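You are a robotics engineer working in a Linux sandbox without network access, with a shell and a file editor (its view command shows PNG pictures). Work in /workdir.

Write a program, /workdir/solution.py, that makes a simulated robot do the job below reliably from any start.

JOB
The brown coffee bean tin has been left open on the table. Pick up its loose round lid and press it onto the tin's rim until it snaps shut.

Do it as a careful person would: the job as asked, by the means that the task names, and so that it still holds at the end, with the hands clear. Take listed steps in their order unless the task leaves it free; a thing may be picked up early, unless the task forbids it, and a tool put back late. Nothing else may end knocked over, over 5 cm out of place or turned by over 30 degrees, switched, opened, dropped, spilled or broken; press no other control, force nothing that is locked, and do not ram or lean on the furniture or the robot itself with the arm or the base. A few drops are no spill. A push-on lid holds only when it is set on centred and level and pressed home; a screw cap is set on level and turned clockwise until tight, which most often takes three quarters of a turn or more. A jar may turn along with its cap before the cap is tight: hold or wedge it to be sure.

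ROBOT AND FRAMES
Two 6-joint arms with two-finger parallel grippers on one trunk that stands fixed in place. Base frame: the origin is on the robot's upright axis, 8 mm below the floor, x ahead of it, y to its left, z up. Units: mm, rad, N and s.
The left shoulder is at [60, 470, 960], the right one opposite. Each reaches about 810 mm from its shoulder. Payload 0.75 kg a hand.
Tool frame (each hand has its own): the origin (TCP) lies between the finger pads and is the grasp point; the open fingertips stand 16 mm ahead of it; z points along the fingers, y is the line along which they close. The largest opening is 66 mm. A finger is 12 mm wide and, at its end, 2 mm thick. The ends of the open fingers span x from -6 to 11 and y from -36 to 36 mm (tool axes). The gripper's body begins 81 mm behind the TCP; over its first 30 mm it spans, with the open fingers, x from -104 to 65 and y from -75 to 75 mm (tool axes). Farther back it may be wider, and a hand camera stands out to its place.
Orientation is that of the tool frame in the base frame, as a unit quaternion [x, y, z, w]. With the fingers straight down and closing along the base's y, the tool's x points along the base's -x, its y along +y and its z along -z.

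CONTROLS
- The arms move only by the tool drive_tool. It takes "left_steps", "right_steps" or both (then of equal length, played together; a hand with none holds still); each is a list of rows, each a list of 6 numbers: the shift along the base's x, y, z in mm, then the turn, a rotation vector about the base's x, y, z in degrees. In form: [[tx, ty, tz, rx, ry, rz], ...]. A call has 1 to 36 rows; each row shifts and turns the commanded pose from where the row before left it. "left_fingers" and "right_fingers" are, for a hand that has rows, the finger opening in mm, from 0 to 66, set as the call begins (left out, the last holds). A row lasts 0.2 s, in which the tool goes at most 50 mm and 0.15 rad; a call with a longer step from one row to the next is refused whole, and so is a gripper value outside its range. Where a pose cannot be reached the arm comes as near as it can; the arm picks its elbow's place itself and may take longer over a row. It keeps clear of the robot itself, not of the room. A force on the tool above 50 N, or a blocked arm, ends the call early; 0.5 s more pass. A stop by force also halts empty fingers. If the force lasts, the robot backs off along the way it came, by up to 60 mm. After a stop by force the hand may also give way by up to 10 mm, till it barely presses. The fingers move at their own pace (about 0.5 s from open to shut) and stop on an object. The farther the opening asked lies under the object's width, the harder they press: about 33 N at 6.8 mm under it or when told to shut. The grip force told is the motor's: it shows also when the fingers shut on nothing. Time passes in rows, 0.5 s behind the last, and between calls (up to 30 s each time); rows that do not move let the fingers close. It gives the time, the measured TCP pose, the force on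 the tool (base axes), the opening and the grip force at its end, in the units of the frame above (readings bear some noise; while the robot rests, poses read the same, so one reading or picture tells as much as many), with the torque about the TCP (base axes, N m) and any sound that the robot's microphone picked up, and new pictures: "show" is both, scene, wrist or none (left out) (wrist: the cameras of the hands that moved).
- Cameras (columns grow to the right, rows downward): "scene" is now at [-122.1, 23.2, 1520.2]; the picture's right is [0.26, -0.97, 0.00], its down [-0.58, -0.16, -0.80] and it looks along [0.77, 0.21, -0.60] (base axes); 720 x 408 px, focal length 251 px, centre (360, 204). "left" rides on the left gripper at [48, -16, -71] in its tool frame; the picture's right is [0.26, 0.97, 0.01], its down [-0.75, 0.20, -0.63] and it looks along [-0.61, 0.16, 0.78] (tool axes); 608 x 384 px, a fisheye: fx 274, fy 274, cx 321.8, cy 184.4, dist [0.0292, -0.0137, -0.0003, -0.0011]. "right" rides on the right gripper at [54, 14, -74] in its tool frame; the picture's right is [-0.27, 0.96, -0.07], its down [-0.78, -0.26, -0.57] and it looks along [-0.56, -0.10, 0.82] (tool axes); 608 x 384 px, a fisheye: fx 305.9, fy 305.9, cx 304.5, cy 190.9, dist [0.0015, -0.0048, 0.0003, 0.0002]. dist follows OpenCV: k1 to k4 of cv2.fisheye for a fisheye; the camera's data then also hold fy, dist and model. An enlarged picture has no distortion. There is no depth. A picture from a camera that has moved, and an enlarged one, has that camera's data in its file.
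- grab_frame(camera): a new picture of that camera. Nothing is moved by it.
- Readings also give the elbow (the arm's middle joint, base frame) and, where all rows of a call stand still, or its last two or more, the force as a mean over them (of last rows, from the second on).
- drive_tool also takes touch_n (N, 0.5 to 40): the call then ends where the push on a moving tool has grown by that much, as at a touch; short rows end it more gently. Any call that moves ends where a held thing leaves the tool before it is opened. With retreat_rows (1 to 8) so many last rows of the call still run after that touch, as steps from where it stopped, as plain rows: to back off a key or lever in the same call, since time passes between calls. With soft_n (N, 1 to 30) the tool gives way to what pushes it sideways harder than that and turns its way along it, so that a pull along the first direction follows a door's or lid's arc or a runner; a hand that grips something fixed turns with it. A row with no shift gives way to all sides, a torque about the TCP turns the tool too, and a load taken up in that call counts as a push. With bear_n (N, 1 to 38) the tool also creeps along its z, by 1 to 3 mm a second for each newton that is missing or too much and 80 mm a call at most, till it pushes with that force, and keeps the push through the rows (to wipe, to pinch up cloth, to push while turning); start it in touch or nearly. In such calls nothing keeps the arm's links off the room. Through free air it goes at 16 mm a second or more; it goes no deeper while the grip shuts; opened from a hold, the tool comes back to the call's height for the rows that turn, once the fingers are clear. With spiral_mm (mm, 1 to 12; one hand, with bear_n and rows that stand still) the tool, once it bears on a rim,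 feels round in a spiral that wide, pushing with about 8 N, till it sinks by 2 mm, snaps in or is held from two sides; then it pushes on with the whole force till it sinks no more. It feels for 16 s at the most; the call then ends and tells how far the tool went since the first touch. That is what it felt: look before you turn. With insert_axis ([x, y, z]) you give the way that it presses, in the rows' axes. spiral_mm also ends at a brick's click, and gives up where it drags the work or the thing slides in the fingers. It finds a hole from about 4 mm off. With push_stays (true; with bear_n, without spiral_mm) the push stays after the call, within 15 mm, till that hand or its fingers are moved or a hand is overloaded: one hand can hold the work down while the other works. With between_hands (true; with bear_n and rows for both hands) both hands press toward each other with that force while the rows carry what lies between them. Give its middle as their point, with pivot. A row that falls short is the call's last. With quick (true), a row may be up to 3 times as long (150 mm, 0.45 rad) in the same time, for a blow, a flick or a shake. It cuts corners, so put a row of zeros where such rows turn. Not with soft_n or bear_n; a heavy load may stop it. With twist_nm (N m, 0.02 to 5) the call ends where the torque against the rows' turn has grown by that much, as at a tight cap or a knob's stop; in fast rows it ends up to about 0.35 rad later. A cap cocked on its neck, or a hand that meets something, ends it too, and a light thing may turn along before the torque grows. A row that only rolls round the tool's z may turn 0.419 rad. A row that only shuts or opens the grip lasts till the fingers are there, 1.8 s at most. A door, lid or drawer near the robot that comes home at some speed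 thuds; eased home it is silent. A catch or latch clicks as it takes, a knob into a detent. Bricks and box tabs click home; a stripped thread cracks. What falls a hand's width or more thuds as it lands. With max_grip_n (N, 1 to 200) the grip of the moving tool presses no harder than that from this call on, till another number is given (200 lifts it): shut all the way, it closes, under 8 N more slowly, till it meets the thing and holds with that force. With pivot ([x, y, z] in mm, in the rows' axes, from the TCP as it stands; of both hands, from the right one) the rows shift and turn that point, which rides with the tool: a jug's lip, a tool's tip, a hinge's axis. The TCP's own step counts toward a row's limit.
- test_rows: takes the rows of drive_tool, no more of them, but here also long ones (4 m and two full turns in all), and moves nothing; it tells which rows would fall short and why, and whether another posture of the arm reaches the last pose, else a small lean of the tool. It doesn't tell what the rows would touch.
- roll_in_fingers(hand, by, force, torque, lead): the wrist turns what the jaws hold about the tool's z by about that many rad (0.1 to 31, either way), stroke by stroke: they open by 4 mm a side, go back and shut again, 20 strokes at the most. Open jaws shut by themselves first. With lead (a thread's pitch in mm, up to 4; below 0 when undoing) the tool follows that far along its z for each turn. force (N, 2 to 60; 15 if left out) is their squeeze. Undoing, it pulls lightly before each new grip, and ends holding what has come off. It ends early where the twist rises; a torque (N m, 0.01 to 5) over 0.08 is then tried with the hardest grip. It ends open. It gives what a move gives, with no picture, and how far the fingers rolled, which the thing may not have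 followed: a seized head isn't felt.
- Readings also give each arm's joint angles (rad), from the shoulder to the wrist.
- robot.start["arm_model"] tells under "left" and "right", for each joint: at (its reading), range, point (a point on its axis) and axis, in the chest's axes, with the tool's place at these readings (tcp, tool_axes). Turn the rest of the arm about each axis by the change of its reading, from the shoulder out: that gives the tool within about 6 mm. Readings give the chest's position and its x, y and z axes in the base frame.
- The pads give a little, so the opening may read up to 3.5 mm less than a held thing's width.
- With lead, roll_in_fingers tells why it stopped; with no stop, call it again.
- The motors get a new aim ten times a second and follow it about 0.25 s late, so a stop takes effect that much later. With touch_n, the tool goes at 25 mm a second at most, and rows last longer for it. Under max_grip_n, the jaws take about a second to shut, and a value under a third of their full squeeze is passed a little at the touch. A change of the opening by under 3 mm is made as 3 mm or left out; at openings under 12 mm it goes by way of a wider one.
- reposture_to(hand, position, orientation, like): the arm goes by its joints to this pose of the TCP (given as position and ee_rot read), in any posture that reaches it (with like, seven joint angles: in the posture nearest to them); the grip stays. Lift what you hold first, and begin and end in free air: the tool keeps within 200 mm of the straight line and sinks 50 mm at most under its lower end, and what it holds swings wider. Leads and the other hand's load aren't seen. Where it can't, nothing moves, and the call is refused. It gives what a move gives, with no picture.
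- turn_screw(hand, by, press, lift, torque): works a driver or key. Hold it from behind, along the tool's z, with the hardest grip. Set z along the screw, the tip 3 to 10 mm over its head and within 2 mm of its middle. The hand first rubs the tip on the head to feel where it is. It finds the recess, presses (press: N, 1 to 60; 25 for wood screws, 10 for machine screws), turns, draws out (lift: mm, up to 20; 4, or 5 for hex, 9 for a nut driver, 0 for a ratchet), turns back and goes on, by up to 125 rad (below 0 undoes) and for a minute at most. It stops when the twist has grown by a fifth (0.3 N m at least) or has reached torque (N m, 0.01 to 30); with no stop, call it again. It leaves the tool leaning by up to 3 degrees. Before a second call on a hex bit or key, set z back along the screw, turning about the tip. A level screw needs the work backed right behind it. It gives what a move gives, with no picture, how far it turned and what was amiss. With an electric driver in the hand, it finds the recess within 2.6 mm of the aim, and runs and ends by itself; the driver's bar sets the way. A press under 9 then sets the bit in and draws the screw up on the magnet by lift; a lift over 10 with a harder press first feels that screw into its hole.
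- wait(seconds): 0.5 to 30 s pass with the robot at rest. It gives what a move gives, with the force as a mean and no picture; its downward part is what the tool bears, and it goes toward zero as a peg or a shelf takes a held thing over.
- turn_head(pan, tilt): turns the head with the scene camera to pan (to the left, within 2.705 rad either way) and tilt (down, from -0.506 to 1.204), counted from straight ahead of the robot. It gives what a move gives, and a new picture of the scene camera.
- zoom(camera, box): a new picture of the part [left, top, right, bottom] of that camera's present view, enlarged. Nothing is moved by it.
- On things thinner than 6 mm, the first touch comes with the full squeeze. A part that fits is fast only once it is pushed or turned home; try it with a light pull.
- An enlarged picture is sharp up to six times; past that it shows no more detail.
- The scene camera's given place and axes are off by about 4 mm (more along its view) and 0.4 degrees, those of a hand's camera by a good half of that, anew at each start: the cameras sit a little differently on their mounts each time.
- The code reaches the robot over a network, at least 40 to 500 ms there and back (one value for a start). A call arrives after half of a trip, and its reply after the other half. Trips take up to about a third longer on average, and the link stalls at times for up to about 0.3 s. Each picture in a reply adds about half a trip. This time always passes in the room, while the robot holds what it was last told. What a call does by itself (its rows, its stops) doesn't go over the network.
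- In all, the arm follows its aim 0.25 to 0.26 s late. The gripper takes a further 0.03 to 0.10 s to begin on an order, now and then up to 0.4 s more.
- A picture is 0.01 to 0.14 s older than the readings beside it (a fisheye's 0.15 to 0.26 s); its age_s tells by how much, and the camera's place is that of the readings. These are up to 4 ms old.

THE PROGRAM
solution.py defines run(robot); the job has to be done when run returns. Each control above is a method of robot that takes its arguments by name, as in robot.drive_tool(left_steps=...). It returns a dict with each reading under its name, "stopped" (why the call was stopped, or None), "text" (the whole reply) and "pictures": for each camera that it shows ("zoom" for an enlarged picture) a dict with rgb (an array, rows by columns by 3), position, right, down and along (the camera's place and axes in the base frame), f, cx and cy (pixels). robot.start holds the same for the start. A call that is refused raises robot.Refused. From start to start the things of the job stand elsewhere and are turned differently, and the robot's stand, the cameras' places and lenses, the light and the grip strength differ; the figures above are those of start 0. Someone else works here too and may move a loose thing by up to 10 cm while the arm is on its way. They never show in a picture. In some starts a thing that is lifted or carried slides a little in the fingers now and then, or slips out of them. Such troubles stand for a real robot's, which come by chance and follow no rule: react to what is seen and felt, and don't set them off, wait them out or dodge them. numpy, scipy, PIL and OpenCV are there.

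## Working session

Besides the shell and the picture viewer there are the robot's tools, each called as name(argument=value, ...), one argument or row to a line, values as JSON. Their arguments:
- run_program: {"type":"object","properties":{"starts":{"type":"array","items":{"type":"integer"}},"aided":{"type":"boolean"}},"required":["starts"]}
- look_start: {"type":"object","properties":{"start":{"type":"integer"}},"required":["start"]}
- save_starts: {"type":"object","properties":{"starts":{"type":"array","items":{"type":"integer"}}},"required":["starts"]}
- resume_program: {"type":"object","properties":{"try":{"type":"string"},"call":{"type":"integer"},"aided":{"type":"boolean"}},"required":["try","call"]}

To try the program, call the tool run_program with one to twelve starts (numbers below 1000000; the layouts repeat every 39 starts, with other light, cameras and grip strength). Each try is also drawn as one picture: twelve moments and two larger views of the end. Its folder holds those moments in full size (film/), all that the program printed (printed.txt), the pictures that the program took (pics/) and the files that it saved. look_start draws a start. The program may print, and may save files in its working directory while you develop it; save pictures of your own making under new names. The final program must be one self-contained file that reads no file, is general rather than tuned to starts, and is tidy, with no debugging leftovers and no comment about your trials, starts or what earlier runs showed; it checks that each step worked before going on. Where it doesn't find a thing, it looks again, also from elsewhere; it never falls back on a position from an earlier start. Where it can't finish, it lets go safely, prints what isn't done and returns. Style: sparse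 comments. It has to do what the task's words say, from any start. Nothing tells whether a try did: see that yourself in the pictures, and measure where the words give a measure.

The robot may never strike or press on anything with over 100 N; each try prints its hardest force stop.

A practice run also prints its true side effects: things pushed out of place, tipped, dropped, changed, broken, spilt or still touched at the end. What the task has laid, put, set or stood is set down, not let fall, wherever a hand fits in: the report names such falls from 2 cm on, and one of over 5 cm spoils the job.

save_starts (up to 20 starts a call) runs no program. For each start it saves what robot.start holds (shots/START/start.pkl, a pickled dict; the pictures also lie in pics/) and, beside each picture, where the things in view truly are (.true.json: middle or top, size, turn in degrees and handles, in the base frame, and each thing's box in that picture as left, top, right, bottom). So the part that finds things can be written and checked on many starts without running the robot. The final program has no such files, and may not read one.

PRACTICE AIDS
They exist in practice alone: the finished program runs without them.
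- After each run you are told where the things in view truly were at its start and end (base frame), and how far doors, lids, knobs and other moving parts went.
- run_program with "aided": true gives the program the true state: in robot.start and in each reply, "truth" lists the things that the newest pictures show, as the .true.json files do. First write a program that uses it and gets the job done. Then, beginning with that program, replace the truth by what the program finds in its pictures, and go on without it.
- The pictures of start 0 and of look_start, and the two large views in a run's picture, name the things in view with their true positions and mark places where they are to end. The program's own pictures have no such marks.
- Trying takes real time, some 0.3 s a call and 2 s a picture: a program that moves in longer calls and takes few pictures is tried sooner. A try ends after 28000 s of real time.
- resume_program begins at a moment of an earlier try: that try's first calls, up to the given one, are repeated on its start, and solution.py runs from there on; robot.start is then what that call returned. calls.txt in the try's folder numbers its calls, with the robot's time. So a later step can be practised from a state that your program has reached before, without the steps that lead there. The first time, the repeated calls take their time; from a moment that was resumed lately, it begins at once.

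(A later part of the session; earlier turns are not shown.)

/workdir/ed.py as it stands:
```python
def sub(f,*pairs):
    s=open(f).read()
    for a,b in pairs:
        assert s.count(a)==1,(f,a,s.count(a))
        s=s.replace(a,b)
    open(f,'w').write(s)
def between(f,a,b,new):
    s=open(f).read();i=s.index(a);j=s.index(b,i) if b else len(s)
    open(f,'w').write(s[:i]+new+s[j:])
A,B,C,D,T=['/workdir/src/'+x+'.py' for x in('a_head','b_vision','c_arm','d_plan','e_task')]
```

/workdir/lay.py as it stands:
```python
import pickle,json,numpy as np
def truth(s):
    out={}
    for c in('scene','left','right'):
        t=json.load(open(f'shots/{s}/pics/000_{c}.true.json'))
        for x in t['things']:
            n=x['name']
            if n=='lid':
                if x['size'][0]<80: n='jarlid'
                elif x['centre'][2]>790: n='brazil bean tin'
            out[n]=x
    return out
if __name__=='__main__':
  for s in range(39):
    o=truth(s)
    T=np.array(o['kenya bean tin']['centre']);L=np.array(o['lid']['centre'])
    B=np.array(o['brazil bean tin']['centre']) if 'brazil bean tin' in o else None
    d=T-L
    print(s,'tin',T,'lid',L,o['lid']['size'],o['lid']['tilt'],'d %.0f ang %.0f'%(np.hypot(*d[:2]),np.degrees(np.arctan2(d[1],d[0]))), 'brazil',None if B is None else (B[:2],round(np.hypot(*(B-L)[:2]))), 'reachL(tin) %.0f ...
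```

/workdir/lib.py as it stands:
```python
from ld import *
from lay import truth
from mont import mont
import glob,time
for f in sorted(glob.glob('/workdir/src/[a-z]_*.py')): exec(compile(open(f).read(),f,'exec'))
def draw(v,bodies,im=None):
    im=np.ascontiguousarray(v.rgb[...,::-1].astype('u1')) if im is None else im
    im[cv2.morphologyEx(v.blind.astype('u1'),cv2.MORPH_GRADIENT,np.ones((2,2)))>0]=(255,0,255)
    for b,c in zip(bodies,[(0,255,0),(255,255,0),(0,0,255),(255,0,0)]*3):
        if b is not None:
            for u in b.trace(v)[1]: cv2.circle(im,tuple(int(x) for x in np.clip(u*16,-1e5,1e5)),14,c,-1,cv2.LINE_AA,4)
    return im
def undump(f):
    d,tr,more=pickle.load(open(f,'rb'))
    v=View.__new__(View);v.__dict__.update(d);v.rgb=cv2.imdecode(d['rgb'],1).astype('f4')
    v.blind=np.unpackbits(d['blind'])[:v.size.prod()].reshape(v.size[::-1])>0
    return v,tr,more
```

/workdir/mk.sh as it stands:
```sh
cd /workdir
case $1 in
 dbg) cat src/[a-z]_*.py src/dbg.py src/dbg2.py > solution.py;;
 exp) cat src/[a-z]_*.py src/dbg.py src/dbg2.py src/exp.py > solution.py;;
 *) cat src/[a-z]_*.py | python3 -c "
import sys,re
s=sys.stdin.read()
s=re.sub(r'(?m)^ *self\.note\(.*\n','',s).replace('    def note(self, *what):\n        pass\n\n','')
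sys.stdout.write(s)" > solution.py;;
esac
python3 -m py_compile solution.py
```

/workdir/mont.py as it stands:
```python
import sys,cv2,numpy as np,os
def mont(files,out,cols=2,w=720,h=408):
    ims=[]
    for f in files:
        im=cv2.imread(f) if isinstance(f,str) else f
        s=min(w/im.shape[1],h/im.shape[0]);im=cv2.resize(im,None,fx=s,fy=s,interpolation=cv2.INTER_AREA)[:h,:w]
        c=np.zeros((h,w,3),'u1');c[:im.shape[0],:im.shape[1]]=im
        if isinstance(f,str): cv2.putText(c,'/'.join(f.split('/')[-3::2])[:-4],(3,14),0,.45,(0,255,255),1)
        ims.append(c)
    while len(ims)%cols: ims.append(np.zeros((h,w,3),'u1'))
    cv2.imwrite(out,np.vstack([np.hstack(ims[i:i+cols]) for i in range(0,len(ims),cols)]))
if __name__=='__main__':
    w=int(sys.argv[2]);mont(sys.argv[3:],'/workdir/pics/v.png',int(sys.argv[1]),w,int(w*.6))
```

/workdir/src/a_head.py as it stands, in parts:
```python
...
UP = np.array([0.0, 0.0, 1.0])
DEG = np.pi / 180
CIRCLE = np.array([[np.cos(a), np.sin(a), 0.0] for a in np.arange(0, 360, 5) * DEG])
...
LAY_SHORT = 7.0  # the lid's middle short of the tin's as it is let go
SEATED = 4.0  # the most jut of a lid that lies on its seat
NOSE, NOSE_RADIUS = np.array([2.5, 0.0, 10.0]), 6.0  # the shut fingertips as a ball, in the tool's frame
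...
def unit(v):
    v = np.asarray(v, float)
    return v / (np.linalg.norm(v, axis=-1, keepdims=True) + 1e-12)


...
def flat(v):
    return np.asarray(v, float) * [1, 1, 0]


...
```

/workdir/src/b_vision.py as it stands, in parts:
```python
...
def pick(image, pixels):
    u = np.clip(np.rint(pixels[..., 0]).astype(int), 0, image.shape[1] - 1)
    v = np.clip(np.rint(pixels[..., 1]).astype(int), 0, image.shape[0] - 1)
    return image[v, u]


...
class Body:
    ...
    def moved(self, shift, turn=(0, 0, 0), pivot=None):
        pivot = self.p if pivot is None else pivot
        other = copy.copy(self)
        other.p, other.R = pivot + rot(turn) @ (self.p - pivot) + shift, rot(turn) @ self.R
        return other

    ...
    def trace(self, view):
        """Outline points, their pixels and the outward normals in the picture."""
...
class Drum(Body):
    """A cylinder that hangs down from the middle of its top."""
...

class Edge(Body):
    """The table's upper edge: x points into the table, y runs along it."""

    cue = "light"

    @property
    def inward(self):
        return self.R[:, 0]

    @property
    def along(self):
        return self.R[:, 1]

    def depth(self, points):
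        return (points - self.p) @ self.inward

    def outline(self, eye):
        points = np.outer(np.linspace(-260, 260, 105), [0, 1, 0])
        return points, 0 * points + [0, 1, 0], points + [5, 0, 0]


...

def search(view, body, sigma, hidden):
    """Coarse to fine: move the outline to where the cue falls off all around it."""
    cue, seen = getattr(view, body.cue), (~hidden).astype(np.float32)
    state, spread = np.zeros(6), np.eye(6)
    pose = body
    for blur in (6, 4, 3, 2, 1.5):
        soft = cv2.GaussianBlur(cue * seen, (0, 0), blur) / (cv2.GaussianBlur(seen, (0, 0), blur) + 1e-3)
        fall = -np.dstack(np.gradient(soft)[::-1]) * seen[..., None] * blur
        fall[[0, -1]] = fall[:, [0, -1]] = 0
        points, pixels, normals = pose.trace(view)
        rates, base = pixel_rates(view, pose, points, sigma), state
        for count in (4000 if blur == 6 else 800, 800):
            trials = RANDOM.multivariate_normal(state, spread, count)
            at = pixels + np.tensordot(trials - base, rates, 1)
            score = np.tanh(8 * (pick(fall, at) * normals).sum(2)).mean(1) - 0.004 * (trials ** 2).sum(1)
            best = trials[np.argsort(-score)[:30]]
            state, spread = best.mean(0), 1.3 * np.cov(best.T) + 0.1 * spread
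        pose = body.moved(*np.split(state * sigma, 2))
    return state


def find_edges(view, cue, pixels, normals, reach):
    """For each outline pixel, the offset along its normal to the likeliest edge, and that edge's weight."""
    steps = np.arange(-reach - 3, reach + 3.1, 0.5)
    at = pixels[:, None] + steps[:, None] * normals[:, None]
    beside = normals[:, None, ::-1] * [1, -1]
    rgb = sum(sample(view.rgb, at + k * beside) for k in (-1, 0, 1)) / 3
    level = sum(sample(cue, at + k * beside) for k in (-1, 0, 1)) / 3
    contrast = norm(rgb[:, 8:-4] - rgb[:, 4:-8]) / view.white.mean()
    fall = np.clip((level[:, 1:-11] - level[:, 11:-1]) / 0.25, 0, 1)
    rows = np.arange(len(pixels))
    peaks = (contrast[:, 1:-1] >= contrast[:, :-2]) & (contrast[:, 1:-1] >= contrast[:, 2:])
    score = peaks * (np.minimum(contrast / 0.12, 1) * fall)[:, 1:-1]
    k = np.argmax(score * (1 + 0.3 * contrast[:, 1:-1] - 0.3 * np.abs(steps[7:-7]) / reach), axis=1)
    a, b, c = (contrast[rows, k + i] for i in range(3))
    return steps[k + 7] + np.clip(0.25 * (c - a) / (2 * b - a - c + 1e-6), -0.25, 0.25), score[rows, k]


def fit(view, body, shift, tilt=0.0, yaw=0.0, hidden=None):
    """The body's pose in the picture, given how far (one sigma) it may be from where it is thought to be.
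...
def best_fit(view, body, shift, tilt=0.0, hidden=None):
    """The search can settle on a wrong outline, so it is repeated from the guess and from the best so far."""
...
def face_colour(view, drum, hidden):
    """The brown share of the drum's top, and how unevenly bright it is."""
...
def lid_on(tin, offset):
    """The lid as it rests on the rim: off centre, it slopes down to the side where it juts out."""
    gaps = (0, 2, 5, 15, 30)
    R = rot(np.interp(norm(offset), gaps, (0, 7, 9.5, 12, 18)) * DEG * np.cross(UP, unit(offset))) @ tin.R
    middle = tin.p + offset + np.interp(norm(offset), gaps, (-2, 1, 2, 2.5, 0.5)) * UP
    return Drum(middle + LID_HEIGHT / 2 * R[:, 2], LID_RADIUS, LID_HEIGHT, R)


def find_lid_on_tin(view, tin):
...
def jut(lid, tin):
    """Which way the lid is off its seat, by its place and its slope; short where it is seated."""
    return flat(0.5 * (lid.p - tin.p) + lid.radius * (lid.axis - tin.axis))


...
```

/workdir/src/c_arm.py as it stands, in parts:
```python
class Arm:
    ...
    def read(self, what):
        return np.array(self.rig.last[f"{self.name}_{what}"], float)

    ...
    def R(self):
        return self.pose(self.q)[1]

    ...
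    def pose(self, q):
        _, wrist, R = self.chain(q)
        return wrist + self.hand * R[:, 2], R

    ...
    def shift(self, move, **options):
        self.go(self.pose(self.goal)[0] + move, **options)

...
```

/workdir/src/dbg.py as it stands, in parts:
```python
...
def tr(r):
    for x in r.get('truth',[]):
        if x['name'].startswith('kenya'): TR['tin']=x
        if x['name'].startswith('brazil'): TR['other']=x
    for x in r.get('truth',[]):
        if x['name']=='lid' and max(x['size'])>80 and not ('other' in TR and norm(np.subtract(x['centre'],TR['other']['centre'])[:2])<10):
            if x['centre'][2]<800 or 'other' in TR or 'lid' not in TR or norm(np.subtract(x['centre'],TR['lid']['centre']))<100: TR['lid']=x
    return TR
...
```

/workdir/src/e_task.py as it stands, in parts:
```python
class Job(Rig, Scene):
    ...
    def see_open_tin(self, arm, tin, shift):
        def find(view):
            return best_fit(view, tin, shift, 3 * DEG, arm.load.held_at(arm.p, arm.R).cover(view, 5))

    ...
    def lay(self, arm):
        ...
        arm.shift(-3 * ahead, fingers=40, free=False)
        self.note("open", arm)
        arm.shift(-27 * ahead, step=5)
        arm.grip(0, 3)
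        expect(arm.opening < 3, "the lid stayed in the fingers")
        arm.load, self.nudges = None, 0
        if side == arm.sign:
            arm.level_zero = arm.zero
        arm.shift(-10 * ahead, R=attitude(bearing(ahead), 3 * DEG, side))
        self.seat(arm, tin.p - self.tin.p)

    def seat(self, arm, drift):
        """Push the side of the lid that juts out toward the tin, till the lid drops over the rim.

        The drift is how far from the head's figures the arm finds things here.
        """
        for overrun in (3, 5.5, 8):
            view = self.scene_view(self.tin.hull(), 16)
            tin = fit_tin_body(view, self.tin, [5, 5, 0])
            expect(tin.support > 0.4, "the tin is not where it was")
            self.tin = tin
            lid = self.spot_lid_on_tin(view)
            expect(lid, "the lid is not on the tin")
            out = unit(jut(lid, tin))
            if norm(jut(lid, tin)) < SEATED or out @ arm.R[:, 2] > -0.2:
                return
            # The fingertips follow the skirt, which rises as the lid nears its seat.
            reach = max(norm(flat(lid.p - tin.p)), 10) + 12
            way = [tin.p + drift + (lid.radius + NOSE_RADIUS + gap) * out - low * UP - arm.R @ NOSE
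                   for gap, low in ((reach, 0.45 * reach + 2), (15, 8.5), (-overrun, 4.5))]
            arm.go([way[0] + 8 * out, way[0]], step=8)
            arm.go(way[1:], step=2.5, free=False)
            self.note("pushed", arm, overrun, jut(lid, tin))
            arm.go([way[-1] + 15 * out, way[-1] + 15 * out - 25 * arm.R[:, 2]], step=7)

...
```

```bash
cd /workdir && cp src/b_vision.py /tmp/b_old.py && cat > /tmp/e.py <<'EOF'
import sys; sys.path.insert(0,'/workdir')
from ed import *
sub(B,('''        points, pixels, normals = pose.trace(view)
        rates, base''','''        core = cv2.erode(cue * seen, np.ones((2 * int(blur) + 1,) * 2), borderValue=0)
        within = np.clip(4 * core - 1.2, 0, 1) * (body.cue == "brown")
        points, pixels, normals = pose.trace(view)
        rates, base'''),
('''            score = np.tanh(8 * (pick(fall, at) * normals).sum(2)).mean(1) - 0.004 * (trials ** 2).sum(1)
''','''            match = np.tanh(8 * (pick(fall, at) * normals).sum(2)) - pick(within, at)
            score = match.mean(1) - 0.004 * (trials ** 2).sum(1)
'''),
('''class Edge(Body):''','''class OpenTin(Drum):
    """A drum whose outline takes in the near edge of its mouth."""

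    def outline(self, eye):
        points, tangents, inner = super().outline(eye)
        mouth = CIRCLE[CIRCLE @ eye > self.radius] * (self.radius - 2.5)
        return (np.vstack([points, mouth]), np.vstack([tangents, unit(np.cross(UP, mouth))]),
                np.vstack([0 * points + inner, 0 * mouth]))


class Edge(Body):'''))
sub(T,("            return best_fit(view, tin, shift, 3 * DEG, arm.load","            guess = OpenTin(tin.p, tin.radius, tin.height, tin.R)\n            return best_fit(view, guess, shift, 3 * DEG, arm.load"))
EOF
python3 /tmp/e.py && cat > t8.py <<'EOF'
import lib
from lib import *
import re
def S(f):
    s=open(f).read();return s[s.index('def search('):s.index('def find_edges(')]
V={'old':S('/tmp/b_old.py'),'new':S('src/b_vision.py')}
rng=np.random.default_rng(1)
for f in sorted(glob.glob('runs/029_start4/tin*.pkl')):
    v,tr,(g,r)=undump(f);G=OpenTin(g[0],42,116,g[1])
    print([round(fit(v,G.moved(rng.normal(0,6,3),rng.normal(0,2*DEG,3)*[1,1,0]),14,3*DEG).support*100) for _ in range(8)])
for f in sorted(glob.glob('runs/029_start*/on*.pkl')+glob.glob('runs/027_start36/on0[67]0.pkl')):
    v,tr,(g,)=undump(f)
    if 'lid' not in tr or tr['lid']['centre'][2]<800 or v.dist is not None: continue
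    tin=Drum(g[0],42,116,g[1]);out=[]
    for k,s in V.items():
        exec(s,lib.__dict__);l=find_lid_on_tin(v,tin)
        out+=[(l.p-6*l.axis-tin.p)[:2].round(1),jut(l,tin)[:2].round(1),'%.2f %.2f|'%(l.support,face_colour(v,l,v.blind)[1])]
    print(f[9:],np.subtract(tr['lid']['centre'],tr['tin']['centre']),tr['lid']['tilt'],*out)
EOF
time python3 t8.py
```

```text
[90, 90, 90, 90, 90, 90, 90, 90]
[88, 88, 88, 88, 89, 88, 87, 88]
[92, 92, 93, 92, 91, 91, 91, 67]
[82, 82, 82, 82, 82, 82, 82, 82]
[76, 76, 75, 75, 75, 75, 75, 75]
start36/on060.pkl [ 1.  1. 59.] 7 [2.3 2.3] [0.9 5.4] 1.00 0.06| [2.2 2.3] [1.  5.5] 1.00 0.07|
start36/on070.pkl [ 1.  1. 59.] 7 [2.2 2.4] [0.8 5.4] 1.00 0.06| [2.2 2.4] [0.8 5.4] 1.00 0.06|
start10/on050.pkl [-6. -2. 60.] 9 [-1.2 -2.6] [-5.6 -3.9] 1.00 0.06| [-1.2 -2.6] [-5.6 -3.9] 1.00 0.06|
start10/on054.pkl [ 0.  1. 56.] 0 [1.4 0.4] [0.8 0.4] 1.00 0.06| [1.4 0.4] [0.8 0.4] 1.00 0.06|
start10/on057.pkl [ 0.  1. 56.] 0 [1.8 0.3] [1.  0.2] 1.00 0.06| [1.8 0.3] [1.  0.2] 1.00 0.06|
start10/on075.pkl [ 0.  0. 55.] 0 [1.1 0.3] [0.6 0.3] 1.00 0.06| [1.1 0.3] [0.6 0.3] 1.00 0.06|
start11/on049.pkl [-8.  3. 61.] 10 [-5.8  2.2] [-10.5   3.8] 0.98 0.05| [-5.8  2.2] [-10.5   3.8] 0.98 0.05|
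start11/on053.pkl [ 0.  0. 57.] 0 [1.8 0.2] [0.9 0.3] 1.00 0.05| [1.8 0.2] [0.9 0.3] 1.00 0.05|
start11/on056.pkl [ 0.  0. 57.] 0 [1.8 0.2] [0.9 0.3] 0.98 0.05| [1.8 0.2] [0.9 0.3] 0.98 0.05|
start11/on073.pkl [ 0.  0. 55.] 0 [-0.1  0.7] [ 1.7 -0.6] 1.00 0.05| [-0.1  0.7] [ 1.7 -0.6] 1.00 0.05|
start2/on050.pkl [-6. -5. 61.] 10 [-3.6 -6.1] [-7.5 -9.5] 0.98 0.04| [-2.2 -6.4] [-6.6 -8.6] 1.00 0.04|
start2/on054.pkl [ 0.  0. 56.] 0 [ 2.  -0.8] [ 1.1 -0.7] 0.96 0.04| [ 2.  -0.8] [ 1.1 -0.7] 0.96 0.04|
start2/on057.pkl [ 0.  0. 56.] 0 [ 1.9 -0.7] [ 1.1 -0.6] 0.98 0.04| [ 1.9 -0.7] [ 1.1 -0.6] 0.98 0.04|
start2/on074.pkl [ 0.  0. 55.] 0 [ 1.1 -0.6] [ 0.7 -0.5] 0.96 0.03| [ 1.1 -0.6] [ 0.7 -0.5] 0.96 0.03|
start3/on081.pkl [-4. -1. 60.] 8 [-0.2 -1.4] [-5.5 -3.4] 0.98 0.04| [ 1.5 -1.9] [-4.1 -2.9] 1.00 0.04|
start3/on085.pkl [ 0.  1. 56.] 0 [ 2.3 -0.2] [ 1.4 -0.3] 0.98 0.04| [ 2.3 -0.2] [ 1.4 -0.3] 0.98 0.04|
start3/on088.pkl [ 0.  1. 56.] 0 [ 2.3 -0.2] [ 1.4 -0.3] 0.98 0.05| [ 2.3 -0.2] [ 1.4 -0.3] 0.98 0.05|
start3/on105.pkl [ 0.  0. 55.] 0 [ 1.5 -0.2] [ 1.2 -0.3] 0.98 0.05| [ 1.5 -0.2] [ 1.2 -0.3] 0.98 0.05|
start4/on056.pkl [-13.  -5.  61.] 13 [-10.5  -7. ] [-14.7  -9.6] 0.96 0.04| [-10.5  -7. ] [-14.7  -9.6] 0.96 0.04|
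start4/on060.pkl [ 0.  0. 56.] 0 [ 1.1 -0.4] [ 0.6 -0.4] 1.00 0.04| [ 1.1 -0.4] [ 0.6 -0.4] 1.00 0.04|
start4/on064.pkl [ 0.  0. 56.] 0 [ 0.9 -0.3] [ 0.5 -0.4] 0.98 0.04| [ 0.9 -0.3] [ 0.5 -0.4] 0.98 0.04|
start4/on083.pkl [ 0.  0. 55.] 0 [ 0.4 -0.4] [ 0.2 -0.5] 1.00 0.04| [ 0.4 -0.4] [ 0.2 -0.5] 1.00 0.04|
start5/on050.pkl [-11.   3.  61.] 11 [-7.3  2.4] [-10.4   4.2] 1.00 0.05| [-7.3  2.4] [-10.4   4.2] 1.00 0.05|
start5/on054.pkl [ 0.  0. 56.] 0 [3.9 6. ] [1.6 2.9] 1.00 0.05| [3.9 6. ] [1.6 2.9] 1.00 0.05|
start5/on057.pkl [ 0.  0. 56.] 0 [ 1.6 -0.7] [ 0.9 -0.3] 0.96 0.06| [ 1.6 -0.7] [ 0.9 -0.3] 0.96 0.06|
start5/on073.pkl [ 0.  0. 55.] 0 [ 0.5 -0.4] [ 0.3 -0.1] 0.96 0.06| [ 0.5 -0.4] [ 0.3 -0.1] 0.96 0.06|
real	1m15.610s
user	2m25.148s
sys	0m0.355s
```

```bash
cd /workdir && cat > /tmp/e.py <<'EOF'
import sys; sys.path.insert(0,'/workdir')
from ed import *
sub(B,("(-2, 1, 2, 2.5, 0.5)","(-0.5, 3, 4, 4.5, 2.5)"),("flat(0.5 * (lid.p - tin.p)","flat(0.35 * (lid.p - tin.p)"))
sub(A,("SEATED = 4.0","SEATED = 3.5"))
EOF
python3 /tmp/e.py && sh mk.sh && python3 mont.py 2 720 runs/029_start5/fit05[04].jpg
```

```text
(no output)
```

View /workdir/pics/v.png

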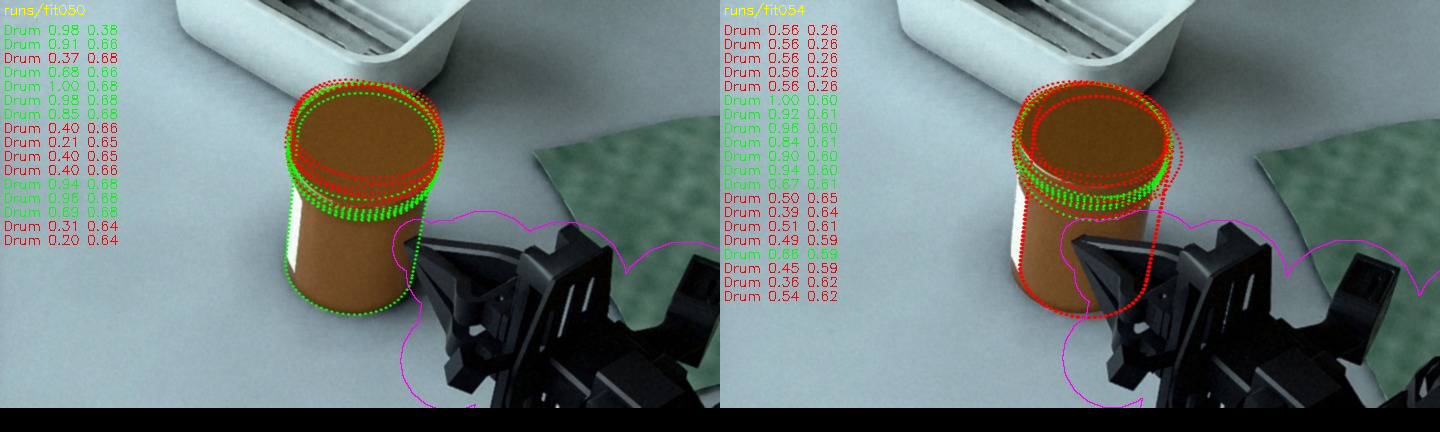

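run_program(
  starts=[12],
)

```text
start 12: the program ran to its end; ended at 145 s after 76 calls; force stops 0; side effects: none; picture: runs/030_start12/film.png
truly, at the start (base frame, mm): kenya bean tin middle [474.0, 45.0, 770.0], turned -125.0 degrees; table wiping cloth middle [307.0, -272.0, 713.0], its own corners [[292.0, -114.0, 713.0], [152.0, -281.0, 713.0], [320.0, -423.0, 713.0], [460.0, -256.0, 713.0]], 100% lying open; lid middle [596.0, 135.0, 718.0], turned -133.0 degrees
truly, at the end (base frame, mm): kenya bean tin middle [480.0, 39.0, 770.0], turned -125.0 degrees; table wiping cloth middle [307.0, -272.0, 713.0], its own corners [[292.0, -114.0, 713.0], [152.0, -281.0, 713.0], [320.0, -423.0, 713.0], [460.0, -256.0, 713.0]], 100% lying open; lid middle [635.0, -464.0, 796.0], turned -121.0 degrees
The lid has snapped shut on the tin.
```

```bash
cd /workdir && cat > /tmp/e.py <<'EOF'
import sys; sys.path.insert(0,'/workdir')
from ed import *
sub(T,("way[-1] + 15 * out - 25 * arm.R[:, 2]]","way[-1] + 15 * out - 50 * arm.R[:, 2] + 10 * UP]"),
("arm.shift(-10 * ahead, R=","arm.shift(10 * UP - 30 * ahead, R="))
EOF
python3 /tmp/e.py && sh mk.sh dbg
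```

```text
(no output)
```

run_program(
  starts=[13,14,16,17,18,19,20,22,23,24,25,26],
  aided=true,
)

```text
start 13: the program ran to its end; ended at 150 s after 78 calls; force stops 0; side effects: none; picture: runs/031_start13/film.png
truly, at the start (base frame, mm): kenya bean tin middle [594.0, -124.0, 778.0], turned -101.0 degrees; lid middle [419.0, 139.0, 833.0], turned -21.0 degrees; brazil bean tin middle [419.0, 139.0, 778.0], turned -21.0 degrees; lid middle [477.0, -61.0, 726.0], turned 9.0 degrees
truly, at the end (base frame, mm): kenya bean tin middle [599.0, -120.0, 778.0], turned -102.0 degrees; lid middle [419.0, 139.0, 833.0], turned -21.0 degrees
The lid has snapped shut on the tin.

start 14: the program ran to its end; ended at 162 s after 75 calls; force stops 0; side effects: none; picture: runs/031_start14/film.png
truly, at the start (base frame, mm): kenya bean tin middle [606.0, -144.0, 774.0], turned 116.0 degrees; lid middle [536.0, 44.0, 722.0], turned -99.0 degrees; lid middle [616.0, 256.0, 830.0], turned -29.0 degrees; brazil bean tin middle [616.0, 256.0, 774.0], turned -29.0 degrees
truly, at the end (base frame, mm): kenya bean tin middle [611.0, -143.0, 774.0], turned 115.0 degrees
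The lid has snapped shut on the tin.

start 16: the program ran to its end; ended at 166 s after 85 calls; force stops 0; side effects: none; picture: runs/031_start16/film.png
truly, at the start (base frame, mm): kenya bean tin middle [582.0, -98.0, 784.0], turned -89.0 degrees; lid middle [461.0, 212.0, 839.0], turned -81.0 degrees; brazil bean tin middle [461.0, 212.0, 784.0], turned -81.0 degrees; lid middle [462.0, 16.0, 732.0], turned 3.0 degrees
truly, at the end (base frame, mm): kenya bean tin middle [636.0, -133.0, 784.0], turned -90.0 degrees; lid middle [461.0, 212.0, 839.0], turned -81.0 degrees; brazil bean tin middle [461.0, 212.0, 784.0], turned -81.0 degrees
The lid has snapped shut on the tin.

start 17: the program ran to its end; ended at 231 s after 108 calls; force stops 0; side effects: none; picture: runs/031_start17/film.png
truly, at the start (base frame, mm): kenya bean tin middle [573.0, -174.0, 788.0], turned -21.0 degrees; lid middle [529.0, 69.0, 736.0], turned -134.0 degrees
truly, at the end (base frame, mm): kenya bean tin middle [581.0, -172.0, 788.0], turned -21.0 degrees
The lid has snapped shut on the tin.

start 18: the program ran to its end; ended at 146 s after 73 calls; force stops 0; side effects: none; picture: runs/031_start18/film.png
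truly, at the start (base frame, mm): kenya bean tin middle [630.0, -111.0, 773.0], turned -37.0 degrees; lid middle [484.0, 75.0, 721.0], turned -39.0 degrees; lid middle [633.0, 218.0, 829.0], turned -119.0 degrees; brazil bean tin middle [633.0, 218.0, 773.0], turned -119.0 degrees; table wiping cloth middle [627.0, -410.0, 716.0], its own corners [[494.0, -322.0, 716.0], [536.0, -536.0, 716.0], [752.0, -495.0, 716.0], [710.0, -281.0, 716.0]], 100% lying open
truly, at the end (base frame, mm): kenya bean tin middle [637.0, -109.0, 773.0], turned -37.0 degrees
The lid has snapped shut on the tin.

start 19: the program ran to its end; ended at 440 s after 250 calls; force stops 7, the hardest at 50 N; side effects: none; picture: runs/031_start19/film.png
truly, at the start (base frame, mm): kenya bean tin middle [599.0, -203.0, 769.0], turned 125.0 degrees; lid middle [497.0, 35.0, 717.0], turned -79.0 degrees; lid middle [684.0, 242.0, 825.0], turned -126.0 degrees; brazil bean tin middle [684.0, 242.0, 769.0], turned -126.0 degrees
truly, at the end (base frame, mm): kenya bean tin middle [606.0, -207.0, 769.0], turned 126.0 degrees
Not done: the tin is not shut; the right arm stopped short (stopped in row 3 (right hand): the force on the tool passed its limit at 50 N (the readings are from after the stop); the commanded pose is now the measured one).

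start 20: the program ran to its end; ended at 157 s after 88 calls; force stops 0; side effects: none; picture: runs/031_start20/film.png
truly, at the start (base frame, mm): kenya bean tin middle [640.0, -204.0, 780.0], turned -175.0 degrees; lid middle [439.0, 152.0, 836.0], turned -71.0 degrees; brazil bean tin middle [439.0, 152.0, 780.0], turned -71.0 degrees; lid middle [533.0, -63.0, 728.0], turned 1.0 degrees
truly, at the end (base frame, mm): kenya bean tin middle [731.0, -204.0, 780.0], turned -174.0 degrees; lid middle [439.0, 152.0, 836.0], turned -71.0 degrees
The lid has snapped shut on the tin.

start 22: the program ran to its end; ended at 158 s after 77 calls; force stops 0; side effects: none; picture: runs/031_start22/film.png
truly, at the start (base frame, mm): kenya bean tin middle [554.0, -95.0, 781.0], turned -11.0 degrees; lid middle [467.0, 222.0, 837.0], turned -10.0 degrees; brazil bean tin middle [467.0, 222.0, 781.0], turned -10.0 degrees; lid middle [420.0, 70.0, 729.0], turned -51.0 degrees
truly, at the end (base frame, mm): kenya bean tin middle [555.0, -93.0, 781.0], turned -12.0 degrees; lid middle [467.0, 222.0, 837.0], turned -10.0 degrees; brazil bean tin middle [467.0, 222.0, 781.0], turned -10.0 degrees
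The lid has snapped shut on the tin.

start 23: the program ran to its end; ended at 188 s after 88 calls; force stops 0; side effects: none; picture: runs/031_start23/film.png
truly, at the start (base frame, mm): kenya bean tin middle [568.0, -130.0, 774.0], turned 9.0 degrees; lid middle [485.0, -25.0, 722.0], turned -102.0 degrees; lid middle [642.0, 271.0, 830.0], turned -144.0 degrees; brazil bean tin middle [642.0, 271.0, 774.0], turned -144.0 degrees
truly, at the end (base frame, mm): kenya bean tin middle [575.0, -216.0, 774.0], turned 13.0 degrees; lid middle [575.0, -216.0, 830.0], turned -124.0 degrees
The lid has snapped shut on the tin.

start 24: the program ran to its end; ended at 303 s after 119 calls; force stops 0; side effects: none; picture: runs/031_start24/film.png
truly, at the start (base frame, mm): kenya bean tin middle [591.0, -144.0, 774.0], turned -89.0 degrees; lid middle [535.0, 47.0, 722.0], turned -63.0 degrees; lid middle [682.0, 172.0, 829.0], turned -79.0 degrees; brazil bean tin middle [682.0, 172.0, 774.0], turned -79.0 degrees
truly, at the end (base frame, mm): kenya bean tin middle [667.0, -83.0, 774.0], turned -88.0 degrees
Not done: the tin is not shut; the lid's middle is out of reach.

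start 25: the program ran to its end; ended at 201 s after 92 calls; force stops 0; side effects: none; picture: runs/031_start25/film.png
truly, at the start (base frame, mm): kenya bean tin middle [544.0, -80.0, 777.0], turned 143.0 degrees; lid middle [539.0, 49.0, 725.0], turned -59.0 degrees
truly, at the end (base frame, mm): kenya bean tin middle [548.0, -77.0, 777.0], turned 141.0 degrees; lid middle [619.0, 270.0, 832.0], turned -32.0 degrees
The lid has snapped shut on the tin.

start 26: the program ran to its end; ended at 157 s after 78 calls; force stops 0; side effects: none; picture: runs/031_start26/film.png
truly, at the start (base frame, mm): kenya bean tin middle [606.0, -142.0, 777.0], turned -158.0 degrees; lid middle [545.0, 31.0, 725.0], turned -121.0 degrees; lid middle [665.0, 149.0, 832.0], turned -40.0 degrees; brazil bean tin middle [665.0, 149.0, 777.0], turned -40.0 degrees; table wiping cloth middle [692.0, -463.0, 720.0], its own corners [[556.0, -380.0, 720.0], [606.0, -592.0, 720.0], [820.0, -543.0, 720.0], [771.0, -331.0, 720.0]], 100% lying open
truly, at the end (base frame, mm): kenya bean tin middle [615.0, -142.0, 777.0], turned -158.0 degrees
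The lid has snapped shut on the tin.
```

```bash
cd /workdir && ls && wc -l src/*.py && cat src/a_head.py src/c_arm.py
```

```text
__pycache__
e1.py
e2.py
e3.py
e4.py
ed.py
lay.py
ld.py
lg.sh
lib.py
mk.sh
mont.py
ortho.py
pics
rel.py
runs
shots
solution.py
src
src_hook
src_p2
start0
t1.py
t2.py
t3.py
t4.py
t5.py
t6.py
t7.py
t8.py
   85 src/a_head.py
  432 src/b_vision.py
  170 src/base.py
  254 src/c_arm.py
  168 src/d_plan.py
   31 src/dbg.py
   59 src/dbg2.py
  423 src/e_task.py
    8 src/exp.py
 1630 total
"""Shut the open brown tin with its push-on lid.

The lid is wider than the jaws, so it is slid part way over the table's edge, taken by its
faces, laid on the rim, pushed onto its seat and pressed home with the shut fingers.
"""
import copy
from contextlib import suppress
from functools import cached_property
from itertools import product

import cv2
import numpy as np
from scipy.optimize import least_squares
from scipy.spatial.transform import Rotation

UP = np.array([0.0, 0.0, 1.0])
DEG = np.pi / 180
CIRCLE = np.array([[np.cos(a), np.sin(a), 0.0] for a in np.arange(0, 360, 5) * DEG])
RANDOM = np.random.default_rng(0)
TIP = 14.0
FISHEYE_FIELD = 1.1
STAND_FRONT, STAND_TOP = 180.0, 833.0
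WORKSPACE = np.array([[250, 430, 720], [250, -430, 720], [850, 0, 850]])
LID_RADIUS, LID_HEIGHT, LID_PLATE = 45.5, 12.0, 3.0
TIN_RADIUS, TIN_HEIGHT = 42.0, 116.0
HOVER = 85.0  # fingertips over what they are about to touch
LEDGE = 18.0  # the lid's middle inside the table's edge, for the grasp
HOLD_BACK = 12.0  # the sliding fingers behind the lid's middle
BITE = 4.5  # fingertips past the lid's rim; deeper, the rim sinks in behind the pads
JAWS_READY = 32.0
FLAT_HOLD = LID_HEIGHT - 2.2  # the least opening with the rim on the pads
LAY_SHORT = 7.0  # the lid's middle short of the tin's as it is let go
SEATED = 3.5  # the most jut of a lid that lies on its seat
NOSE, NOSE_RADIUS = np.array([2.5, 0.0, 10.0]), 6.0  # the shut fingertips as a ball, in the tool's frame


class Setback(Exception):
    """A step did not work out."""


def expect(fact, otherwise):
    if not fact:
        raise Setback(otherwise)


def unit(v):
    v = np.asarray(v, float)
    return v / (np.linalg.norm(v, axis=-1, keepdims=True) + 1e-12)


def norm(v):
    return np.linalg.norm(v, axis=-1)


def flat(v):
    return np.asarray(v, float) * [1, 1, 0]


def rot(vector):
    return Rotation.from_rotvec(vector).as_matrix()


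def rotvec(matrix):
    return Rotation.from_matrix(matrix).as_rotvec()


def heading(angle):
    return np.array([np.cos(angle), np.sin(angle), 0.0])


def bearing(v):
    return np.arctan2(v[1], v[0])


def turn_between(a, b):
    return unit(np.cross(a, b)) * np.arccos(np.clip(a @ b, -1, 1))


def attitude(azimuth, dip, side):
    """Tool axes with the fingers dipped and closing in the upright plane; side +1 has y up."""
    z = heading(azimuth) * np.cos(dip) - UP * np.sin(dip)
    x = side * heading(azimuth + np.pi / 2)
    return np.column_stack([x, np.cross(z, x), z])




class Arm:
    """One arm: its kinematics, and moves that make up for the sag and friction of its joints."""

    STIFFNESS = np.array([300.0, 185.0, 330.0, 190.0, 190.0, 190.0]) * 1000
    ZERO_ERROR = np.array([0.7, 0.7, 0.7, 2.5, 2.5, 2.5]) * DEG
    LEVEL_WRIST = np.array([0, 0, 2, 0, -1, np.pi / 2])
    FINGER = np.array([[2, 2, 10, 6], [0, 8, -10, 12], [0, 22, -40, 24], [0, 15, -70, 22]], float)
    PALM = np.array([[0, 55, -93, 25], [0, -55, -93, 25], [0, 0, -93, 30], [-82, 0, -115, 32], [-45, 0, -115, 25],
                     [0, 0, -135, 35], [0, 0, -170, 32], [0, 0, -200, 40]], float)

    def __init__(self, rig, name):
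        self.rig, self.name = rig, name
        self.sign = 1 if name == "right" else -1
        model = rig.last["arm_model"][name]
        points = np.array(model["point"]) + rig.last["chest position"]
        self.shoulder = points[1]
        upper = points[3] - points[1]
        self.upper, self.fore = norm(upper), norm(points[5] - points[3])
        self.hand = norm(np.array(model["tcp"]) - model["point"][5])
        self.crank = np.arctan2(upper @ heading(self.sign * model["at"][0]), upper[2]) - model["at"][1]
        self.range = np.delete(model["range"], 2, axis=0)
        self.zero, self.lean, self.bias, self.push = np.zeros(6), np.zeros(6), np.zeros((2, 6)), np.zeros(3)
        self.rest = self.solve(self.shoulder + [250, 0, 130], np.diag([-1.0, 1, -1]))
        self.level_zero = np.zeros(6)
        self.load = None
        self.lens_support = -1.0
        self.mount_camera(View(rig.last["pictures"][name]))
        self.guess_aim()

    def mount_camera(self, view):
        """The camera's pose on the hand, set right by the open fingers that show in its picture."""
        p, R = self.read_pose()
        fingers = fit(view, Fingers(p, R, self.opening), 2.5)
        if fingers.support > self.lens_support:
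            self.lens_support = fingers.support
            self.lens = Body((view.p - (fingers.p if fingers.support > 0.5 else p)) @ R, R.T @ view.R)

    def guess_aim(self):
        self.goal, self.aim_known = self.q, False
        self.aim = self.pose(self.q - self.zero + self.band(self.q).mean(0))

    def calibrate(self, seen, known):
        """Shift the joints' zeros till a thing that the hand's camera saw is about where it is known to be."""
        q, p, R = self.q, self.p, self.R

        def carried(change):
            new_p, new_R = self.pose(q + change)
            return seen.moved(new_p - p, rotvec(new_R @ R.T), p)

        def miss(change):
            body = carried(change)
            return np.r_[(body.p - known.p) / 3, (body.axis - known.axis) / DEG, change / self.ZERO_ERROR]

        change = least_squares(miss, np.zeros(6)).x
        self.set_zero(self.zero + change)
        return carried(change)

    def set_zero(self, zero):
        self.zero, self.goal = zero, self.goal + zero - self.zero

    def read(self, what):
        return np.array(self.rig.last[f"{self.name}_{what}"], float)

    def read_pose(self):
        return self.read("position"), Rotation.from_quat(self.read("ee_rot")).as_matrix()

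    @property
    def q(self):
        rounded = np.delete(self.read("joint angles"), 2)
        exact = self.solve(*self.read_pose(), rounded, room=-0.1)
        return self.zero + (rounded if exact is None or norm(exact - rounded) > 0.05 else exact)

    @property
    def p(self):
        return self.pose(self.q)[0]

    @property
    def R(self):
        return self.pose(self.q)[1]

    @property
    def opening(self):
        return float(self.read("grip_width"))

    def solve(self, p, R, near=None, room=0.1):
        """Joint angles that reach a pose with some room to their limits, or None."""
        w = p - self.hand * R[:, 2] - self.shoulder
        d = norm(w)
        if not 150 < d < self.upper + self.fore - max(200 * room, 0.1):
            return None
        rise = np.arcsin(w[2] / d)
        upper = rise + np.arccos((self.upper ** 2 + d * d - self.fore ** 2) / (2 * self.upper * d))
        fore = rise - np.arccos((self.fore ** 2 + d * d - self.upper ** 2) / (2 * self.fore * d))
        lift = np.pi / 2 - upper - self.crank
        M = Rotation.from_euler("ZY", [bearing(w), -fore]).as_matrix().T @ (R[:, ::-1] * [1, 1, -1])
        found = [np.array([self.sign * bearing(w), lift, np.pi / 2 - fore - lift,
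                           self.sign * np.arctan2(s * M[1, 0], -s * M[2, 0]), s * np.arccos(np.clip(M[0, 0], -1, 1)),
                           self.sign * np.arctan2(s * M[0, 1], s * M[0, 2])]) for s in (1, -1)]
        q = min(found, key=lambda q: abs(q[3]) if near is None else norm(q - near))
        return q if np.minimum(q - self.range[:, 0], self.range[:, 1] - q).min() > room else None

    def chain(self, q):
        """Elbow, wrist and tool axes."""
        s = self.sign
        lift = q[1] + self.crank
        elbow = self.shoulder + self.upper * (heading(s * q[0]) * np.sin(lift) + UP * np.cos(lift))
        F = Rotation.from_euler("ZY", [s * q[0], q[1] + q[2] - np.pi / 2]).as_matrix()
        M = F @ Rotation.from_euler("XYX", [s * q[3], q[4], s * q[5]]).as_matrix()
        return elbow, elbow + self.fore * F[:, 0], M[:, ::-1] * [-1, 1, 1]

    def pose(self, q):
        _, wrist, R = self.chain(q)
        return wrist + self.hand * R[:, 2], R

    def balls(self, q, opening):
        """Centres and radii of balls that fill the arm; the first four are the ends of the fingers."""
        elbow, wrist, R = self.chain(q)
        fingers = (self.FINGER + [0, opening / 2, 0, 0])[:, None] * [[1, 1, 1, 1], [1, -1, 1, 1]]
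        hand = np.vstack([fingers.reshape(-1, 4), self.PALM, [*self.lens.place(-8 * UP), 18]])
        links = np.vstack([np.linspace(elbow, wrist, 6, endpoint=False), np.linspace(self.shoulder, elbow, 6)])
        centres = wrist + (hand[:, :3] + self.hand * UP) @ R.T
        return np.vstack([centres, links]), np.r_[hand[:, 3], np.full(len(links), 40.0)]

    def band(self, q):
        """How far the command leads each joint while it turns backward, and while it turns forward."""
        elbow = np.sin(q[1] + q[2]) + 0.25 * np.sin(q[1] + q[2] + q[4])
        shoulder = 1.8 * np.sin(q[1] + self.crank) + elbow
        return self.bias + 1e-3 * np.array([[-2.3, -10 - 16.3 * shoulder, 5 - 18 * elbow, -6, -5, -6],
                                            [2.3, 8 - 6.2 * shoulder, 9 - 7 * elbow, 6, 3, 6]])

    def strain(self, q, force):
        """The lead of the joints that makes the fingertips push with a force."""
        if not np.any(force):
            return 0.0
        tips = np.array([p + TIP * R[:, 2] for p, R in map(self.pose, q + 1e-4 * np.eye(7, 6, -1))])
        return (tips[1:] - tips[0]) / 1e-4 @ force / self.STIFFNESS

    def drive(self, rows, fingers=None, **options):
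        if fingers is not None:
            options[f"{self.name}_fingers"] = float(fingers)
        reply = self.rig.call("drive_tool", **{f"{self.name}_steps": np.asarray(rows, float).tolist()}, **options)
        if reply["stopped"] or "out of reach" in reply["text"] or "would meet" in reply["text"]:
            self.guess_aim()
            raise Setback(f"the {self.name} arm stopped short ({reply['stopped'] or 'out of reach'})")

    def follow(self, path, push=(0, 0, 0), free=True, **options):
        """Lead the joints along a path, ending with a push. The first row takes up the slack."""
        origin = self.q
        path = np.vstack([origin, path])
        steps = np.diff(path, axis=0)
        turning = np.abs(steps).sum(0) > 8e-4
        pushes = np.linspace(self.push if np.any(push) else push, push, len(path))
        rows, aim = [], self.aim
        for q, step, force in zip(path, np.vstack([steps[:1], steps]), pushes):
            self.lean = np.where(turning & (step != 0), np.sign(step), self.lean)
            low, high = self.band(q)
            p, R = self.pose(q - self.zero + low + (high - low) * (self.lean + 1) / 2 + self.strain(q, force))
            shift, turn = p - aim[0], rotvec(R @ aim[1].T)
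            parts = int(max(norm(shift) / 49, norm(turn) / 0.145)) + 1
            rows += [np.r_[shift, turn / DEG] / parts] * parts
            aim = p, R
        self.aim, self.goal, self.push = aim, path[-1], np.array(push, float)
        rows.append(np.zeros(6))
        for first in range(0, len(rows), 36):
            self.drive(rows[first:first + 36], **options)
        if free and not np.any(push):
            moved = (self.q - origin) * self.lean > 0.004
            self.bias[(self.lean > 0).astype(int), range(6)] += 0.5 * moved * np.clip(self.goal - self.q, -0.012, 0.012)

    def line(self, q, p, R, step):
        """Joint path of a straight move."""
        path = [q]
        p0, R0 = self.pose(path[0])
        turn = rotvec(R @ R0.T)
        count = int(max(norm(p - p0) / step, norm(turn) / 0.05)) + 1
        for share in np.arange(1, count + 1) / count:
            q = self.solve(p0 + share * (p - p0), rot(share * turn) @ R0, path[-1], room=0.03)
            if q is None or np.abs(q - path[-1]).max() > 0.6:
                raise Setback(f"the {self.name} arm can't reach")
            path.append(q)
        return path[1:]

    def go(self, places, R=None, step=10.0, **options):
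        path = [self.q]
        for p in np.atleast_2d(places):
            path += self.line(path[-1], p, self.pose(self.goal)[1] if R is None else R, step)
        self.follow(path[1:], **options)

    def shift(self, move, **options):
        self.go(self.pose(self.goal)[0] + move, **options)

    def settle(self):
        """A move by the joints leaves no doubt about the pose that the arm is told."""
        p, R = self.pose(self.goal - self.zero + self.band(self.goal).mean(0))
        self.rig.call("reposture_to", hand=self.name, position=p.tolist(),
                      orientation=Rotation.from_matrix(R).as_quat().tolist(), like=np.insert(self.goal, 2, 0).tolist())
        self.aim, self.aim_known, self.bias = (p, R), True, np.zeros((2, 6))

    def grip(self, opening, rows=1, **options):
        self.drive(np.zeros((rows, 6)), opening, **options)


class Rig:
    """The robot with its newest readings and its cameras."""

    def __init__(self, robot):
        self.robot = robot
        self.last = dict(robot.start)
        self.sounds = []
        self.arms = Arm(self, "left"), Arm(self, "right")
        self.head = self.pan = None

    def call(self, name, **arguments):
        try:
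            reply = getattr(self.robot, name)(**arguments)
        except self.robot.Refused as refusal:
            for arm in self.arms:
                arm.guess_aim()
            raise Setback(f"{name} was refused: {refusal}")
        self.last.update(reply)
        self.sounds += [line for line in reply["text"].splitlines() if line.startswith("heard")]
        return reply

    @property
    def snapped(self):
        return any("snap" in sound for sound in self.sounds)

    def wide_view(self, pan):
        if pan != self.pan:
            self.head, self.pan = View(self.call("turn_head", pan=pan, tilt=0.86)["pictures"]["scene"]), pan
        return self.scene_view(WORKSPACE @ rot(1.3 * pan * UP).T)

    def scene_view(self, points, margin=0, hide_loads=True):
        """An enlarged picture from the head around the points, blind where the arms are."""
        pixels = self.head.project(points)
        low = np.clip(pixels.min(0) - margin, 0, self.head.size - 40)
        high = np.clip(pixels.max(0) + margin, low + 40, self.head.size)
        view = View(self.call("zoom", camera="scene", box=[*low.tolist(), *high.tolist()])["pictures"]["zoom"])
        for arm in self.arms:
            for centre, radius in zip(*arm.balls(arm.q, arm.opening)):
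                view.blind |= view.cover(centre + (radius + 8) * CIRCLE[::4] @ view.R.T)
            if arm.load and hide_loads:
                view.blind |= arm.load.held_at(arm.p, arm.R).cover(view, 15)
        return view

    def hand_view(self, arm):
        """A picture from a hand's camera, blind where the fingers are and outside the lens's circle."""
        view = View(self.call("grab_frame", camera=arm.name)["pictures"][arm.name])
        view.p, view.R = arm.p + arm.R @ arm.lens.p, arm.R @ arm.lens.R
        view.blind = view.all_rays @ view.R[:, 2] < np.cos(FISHEYE_FIELD)
        view.blind |= Fingers(arm.p, arm.R, arm.opening).cover(view, 4)
        return view
```

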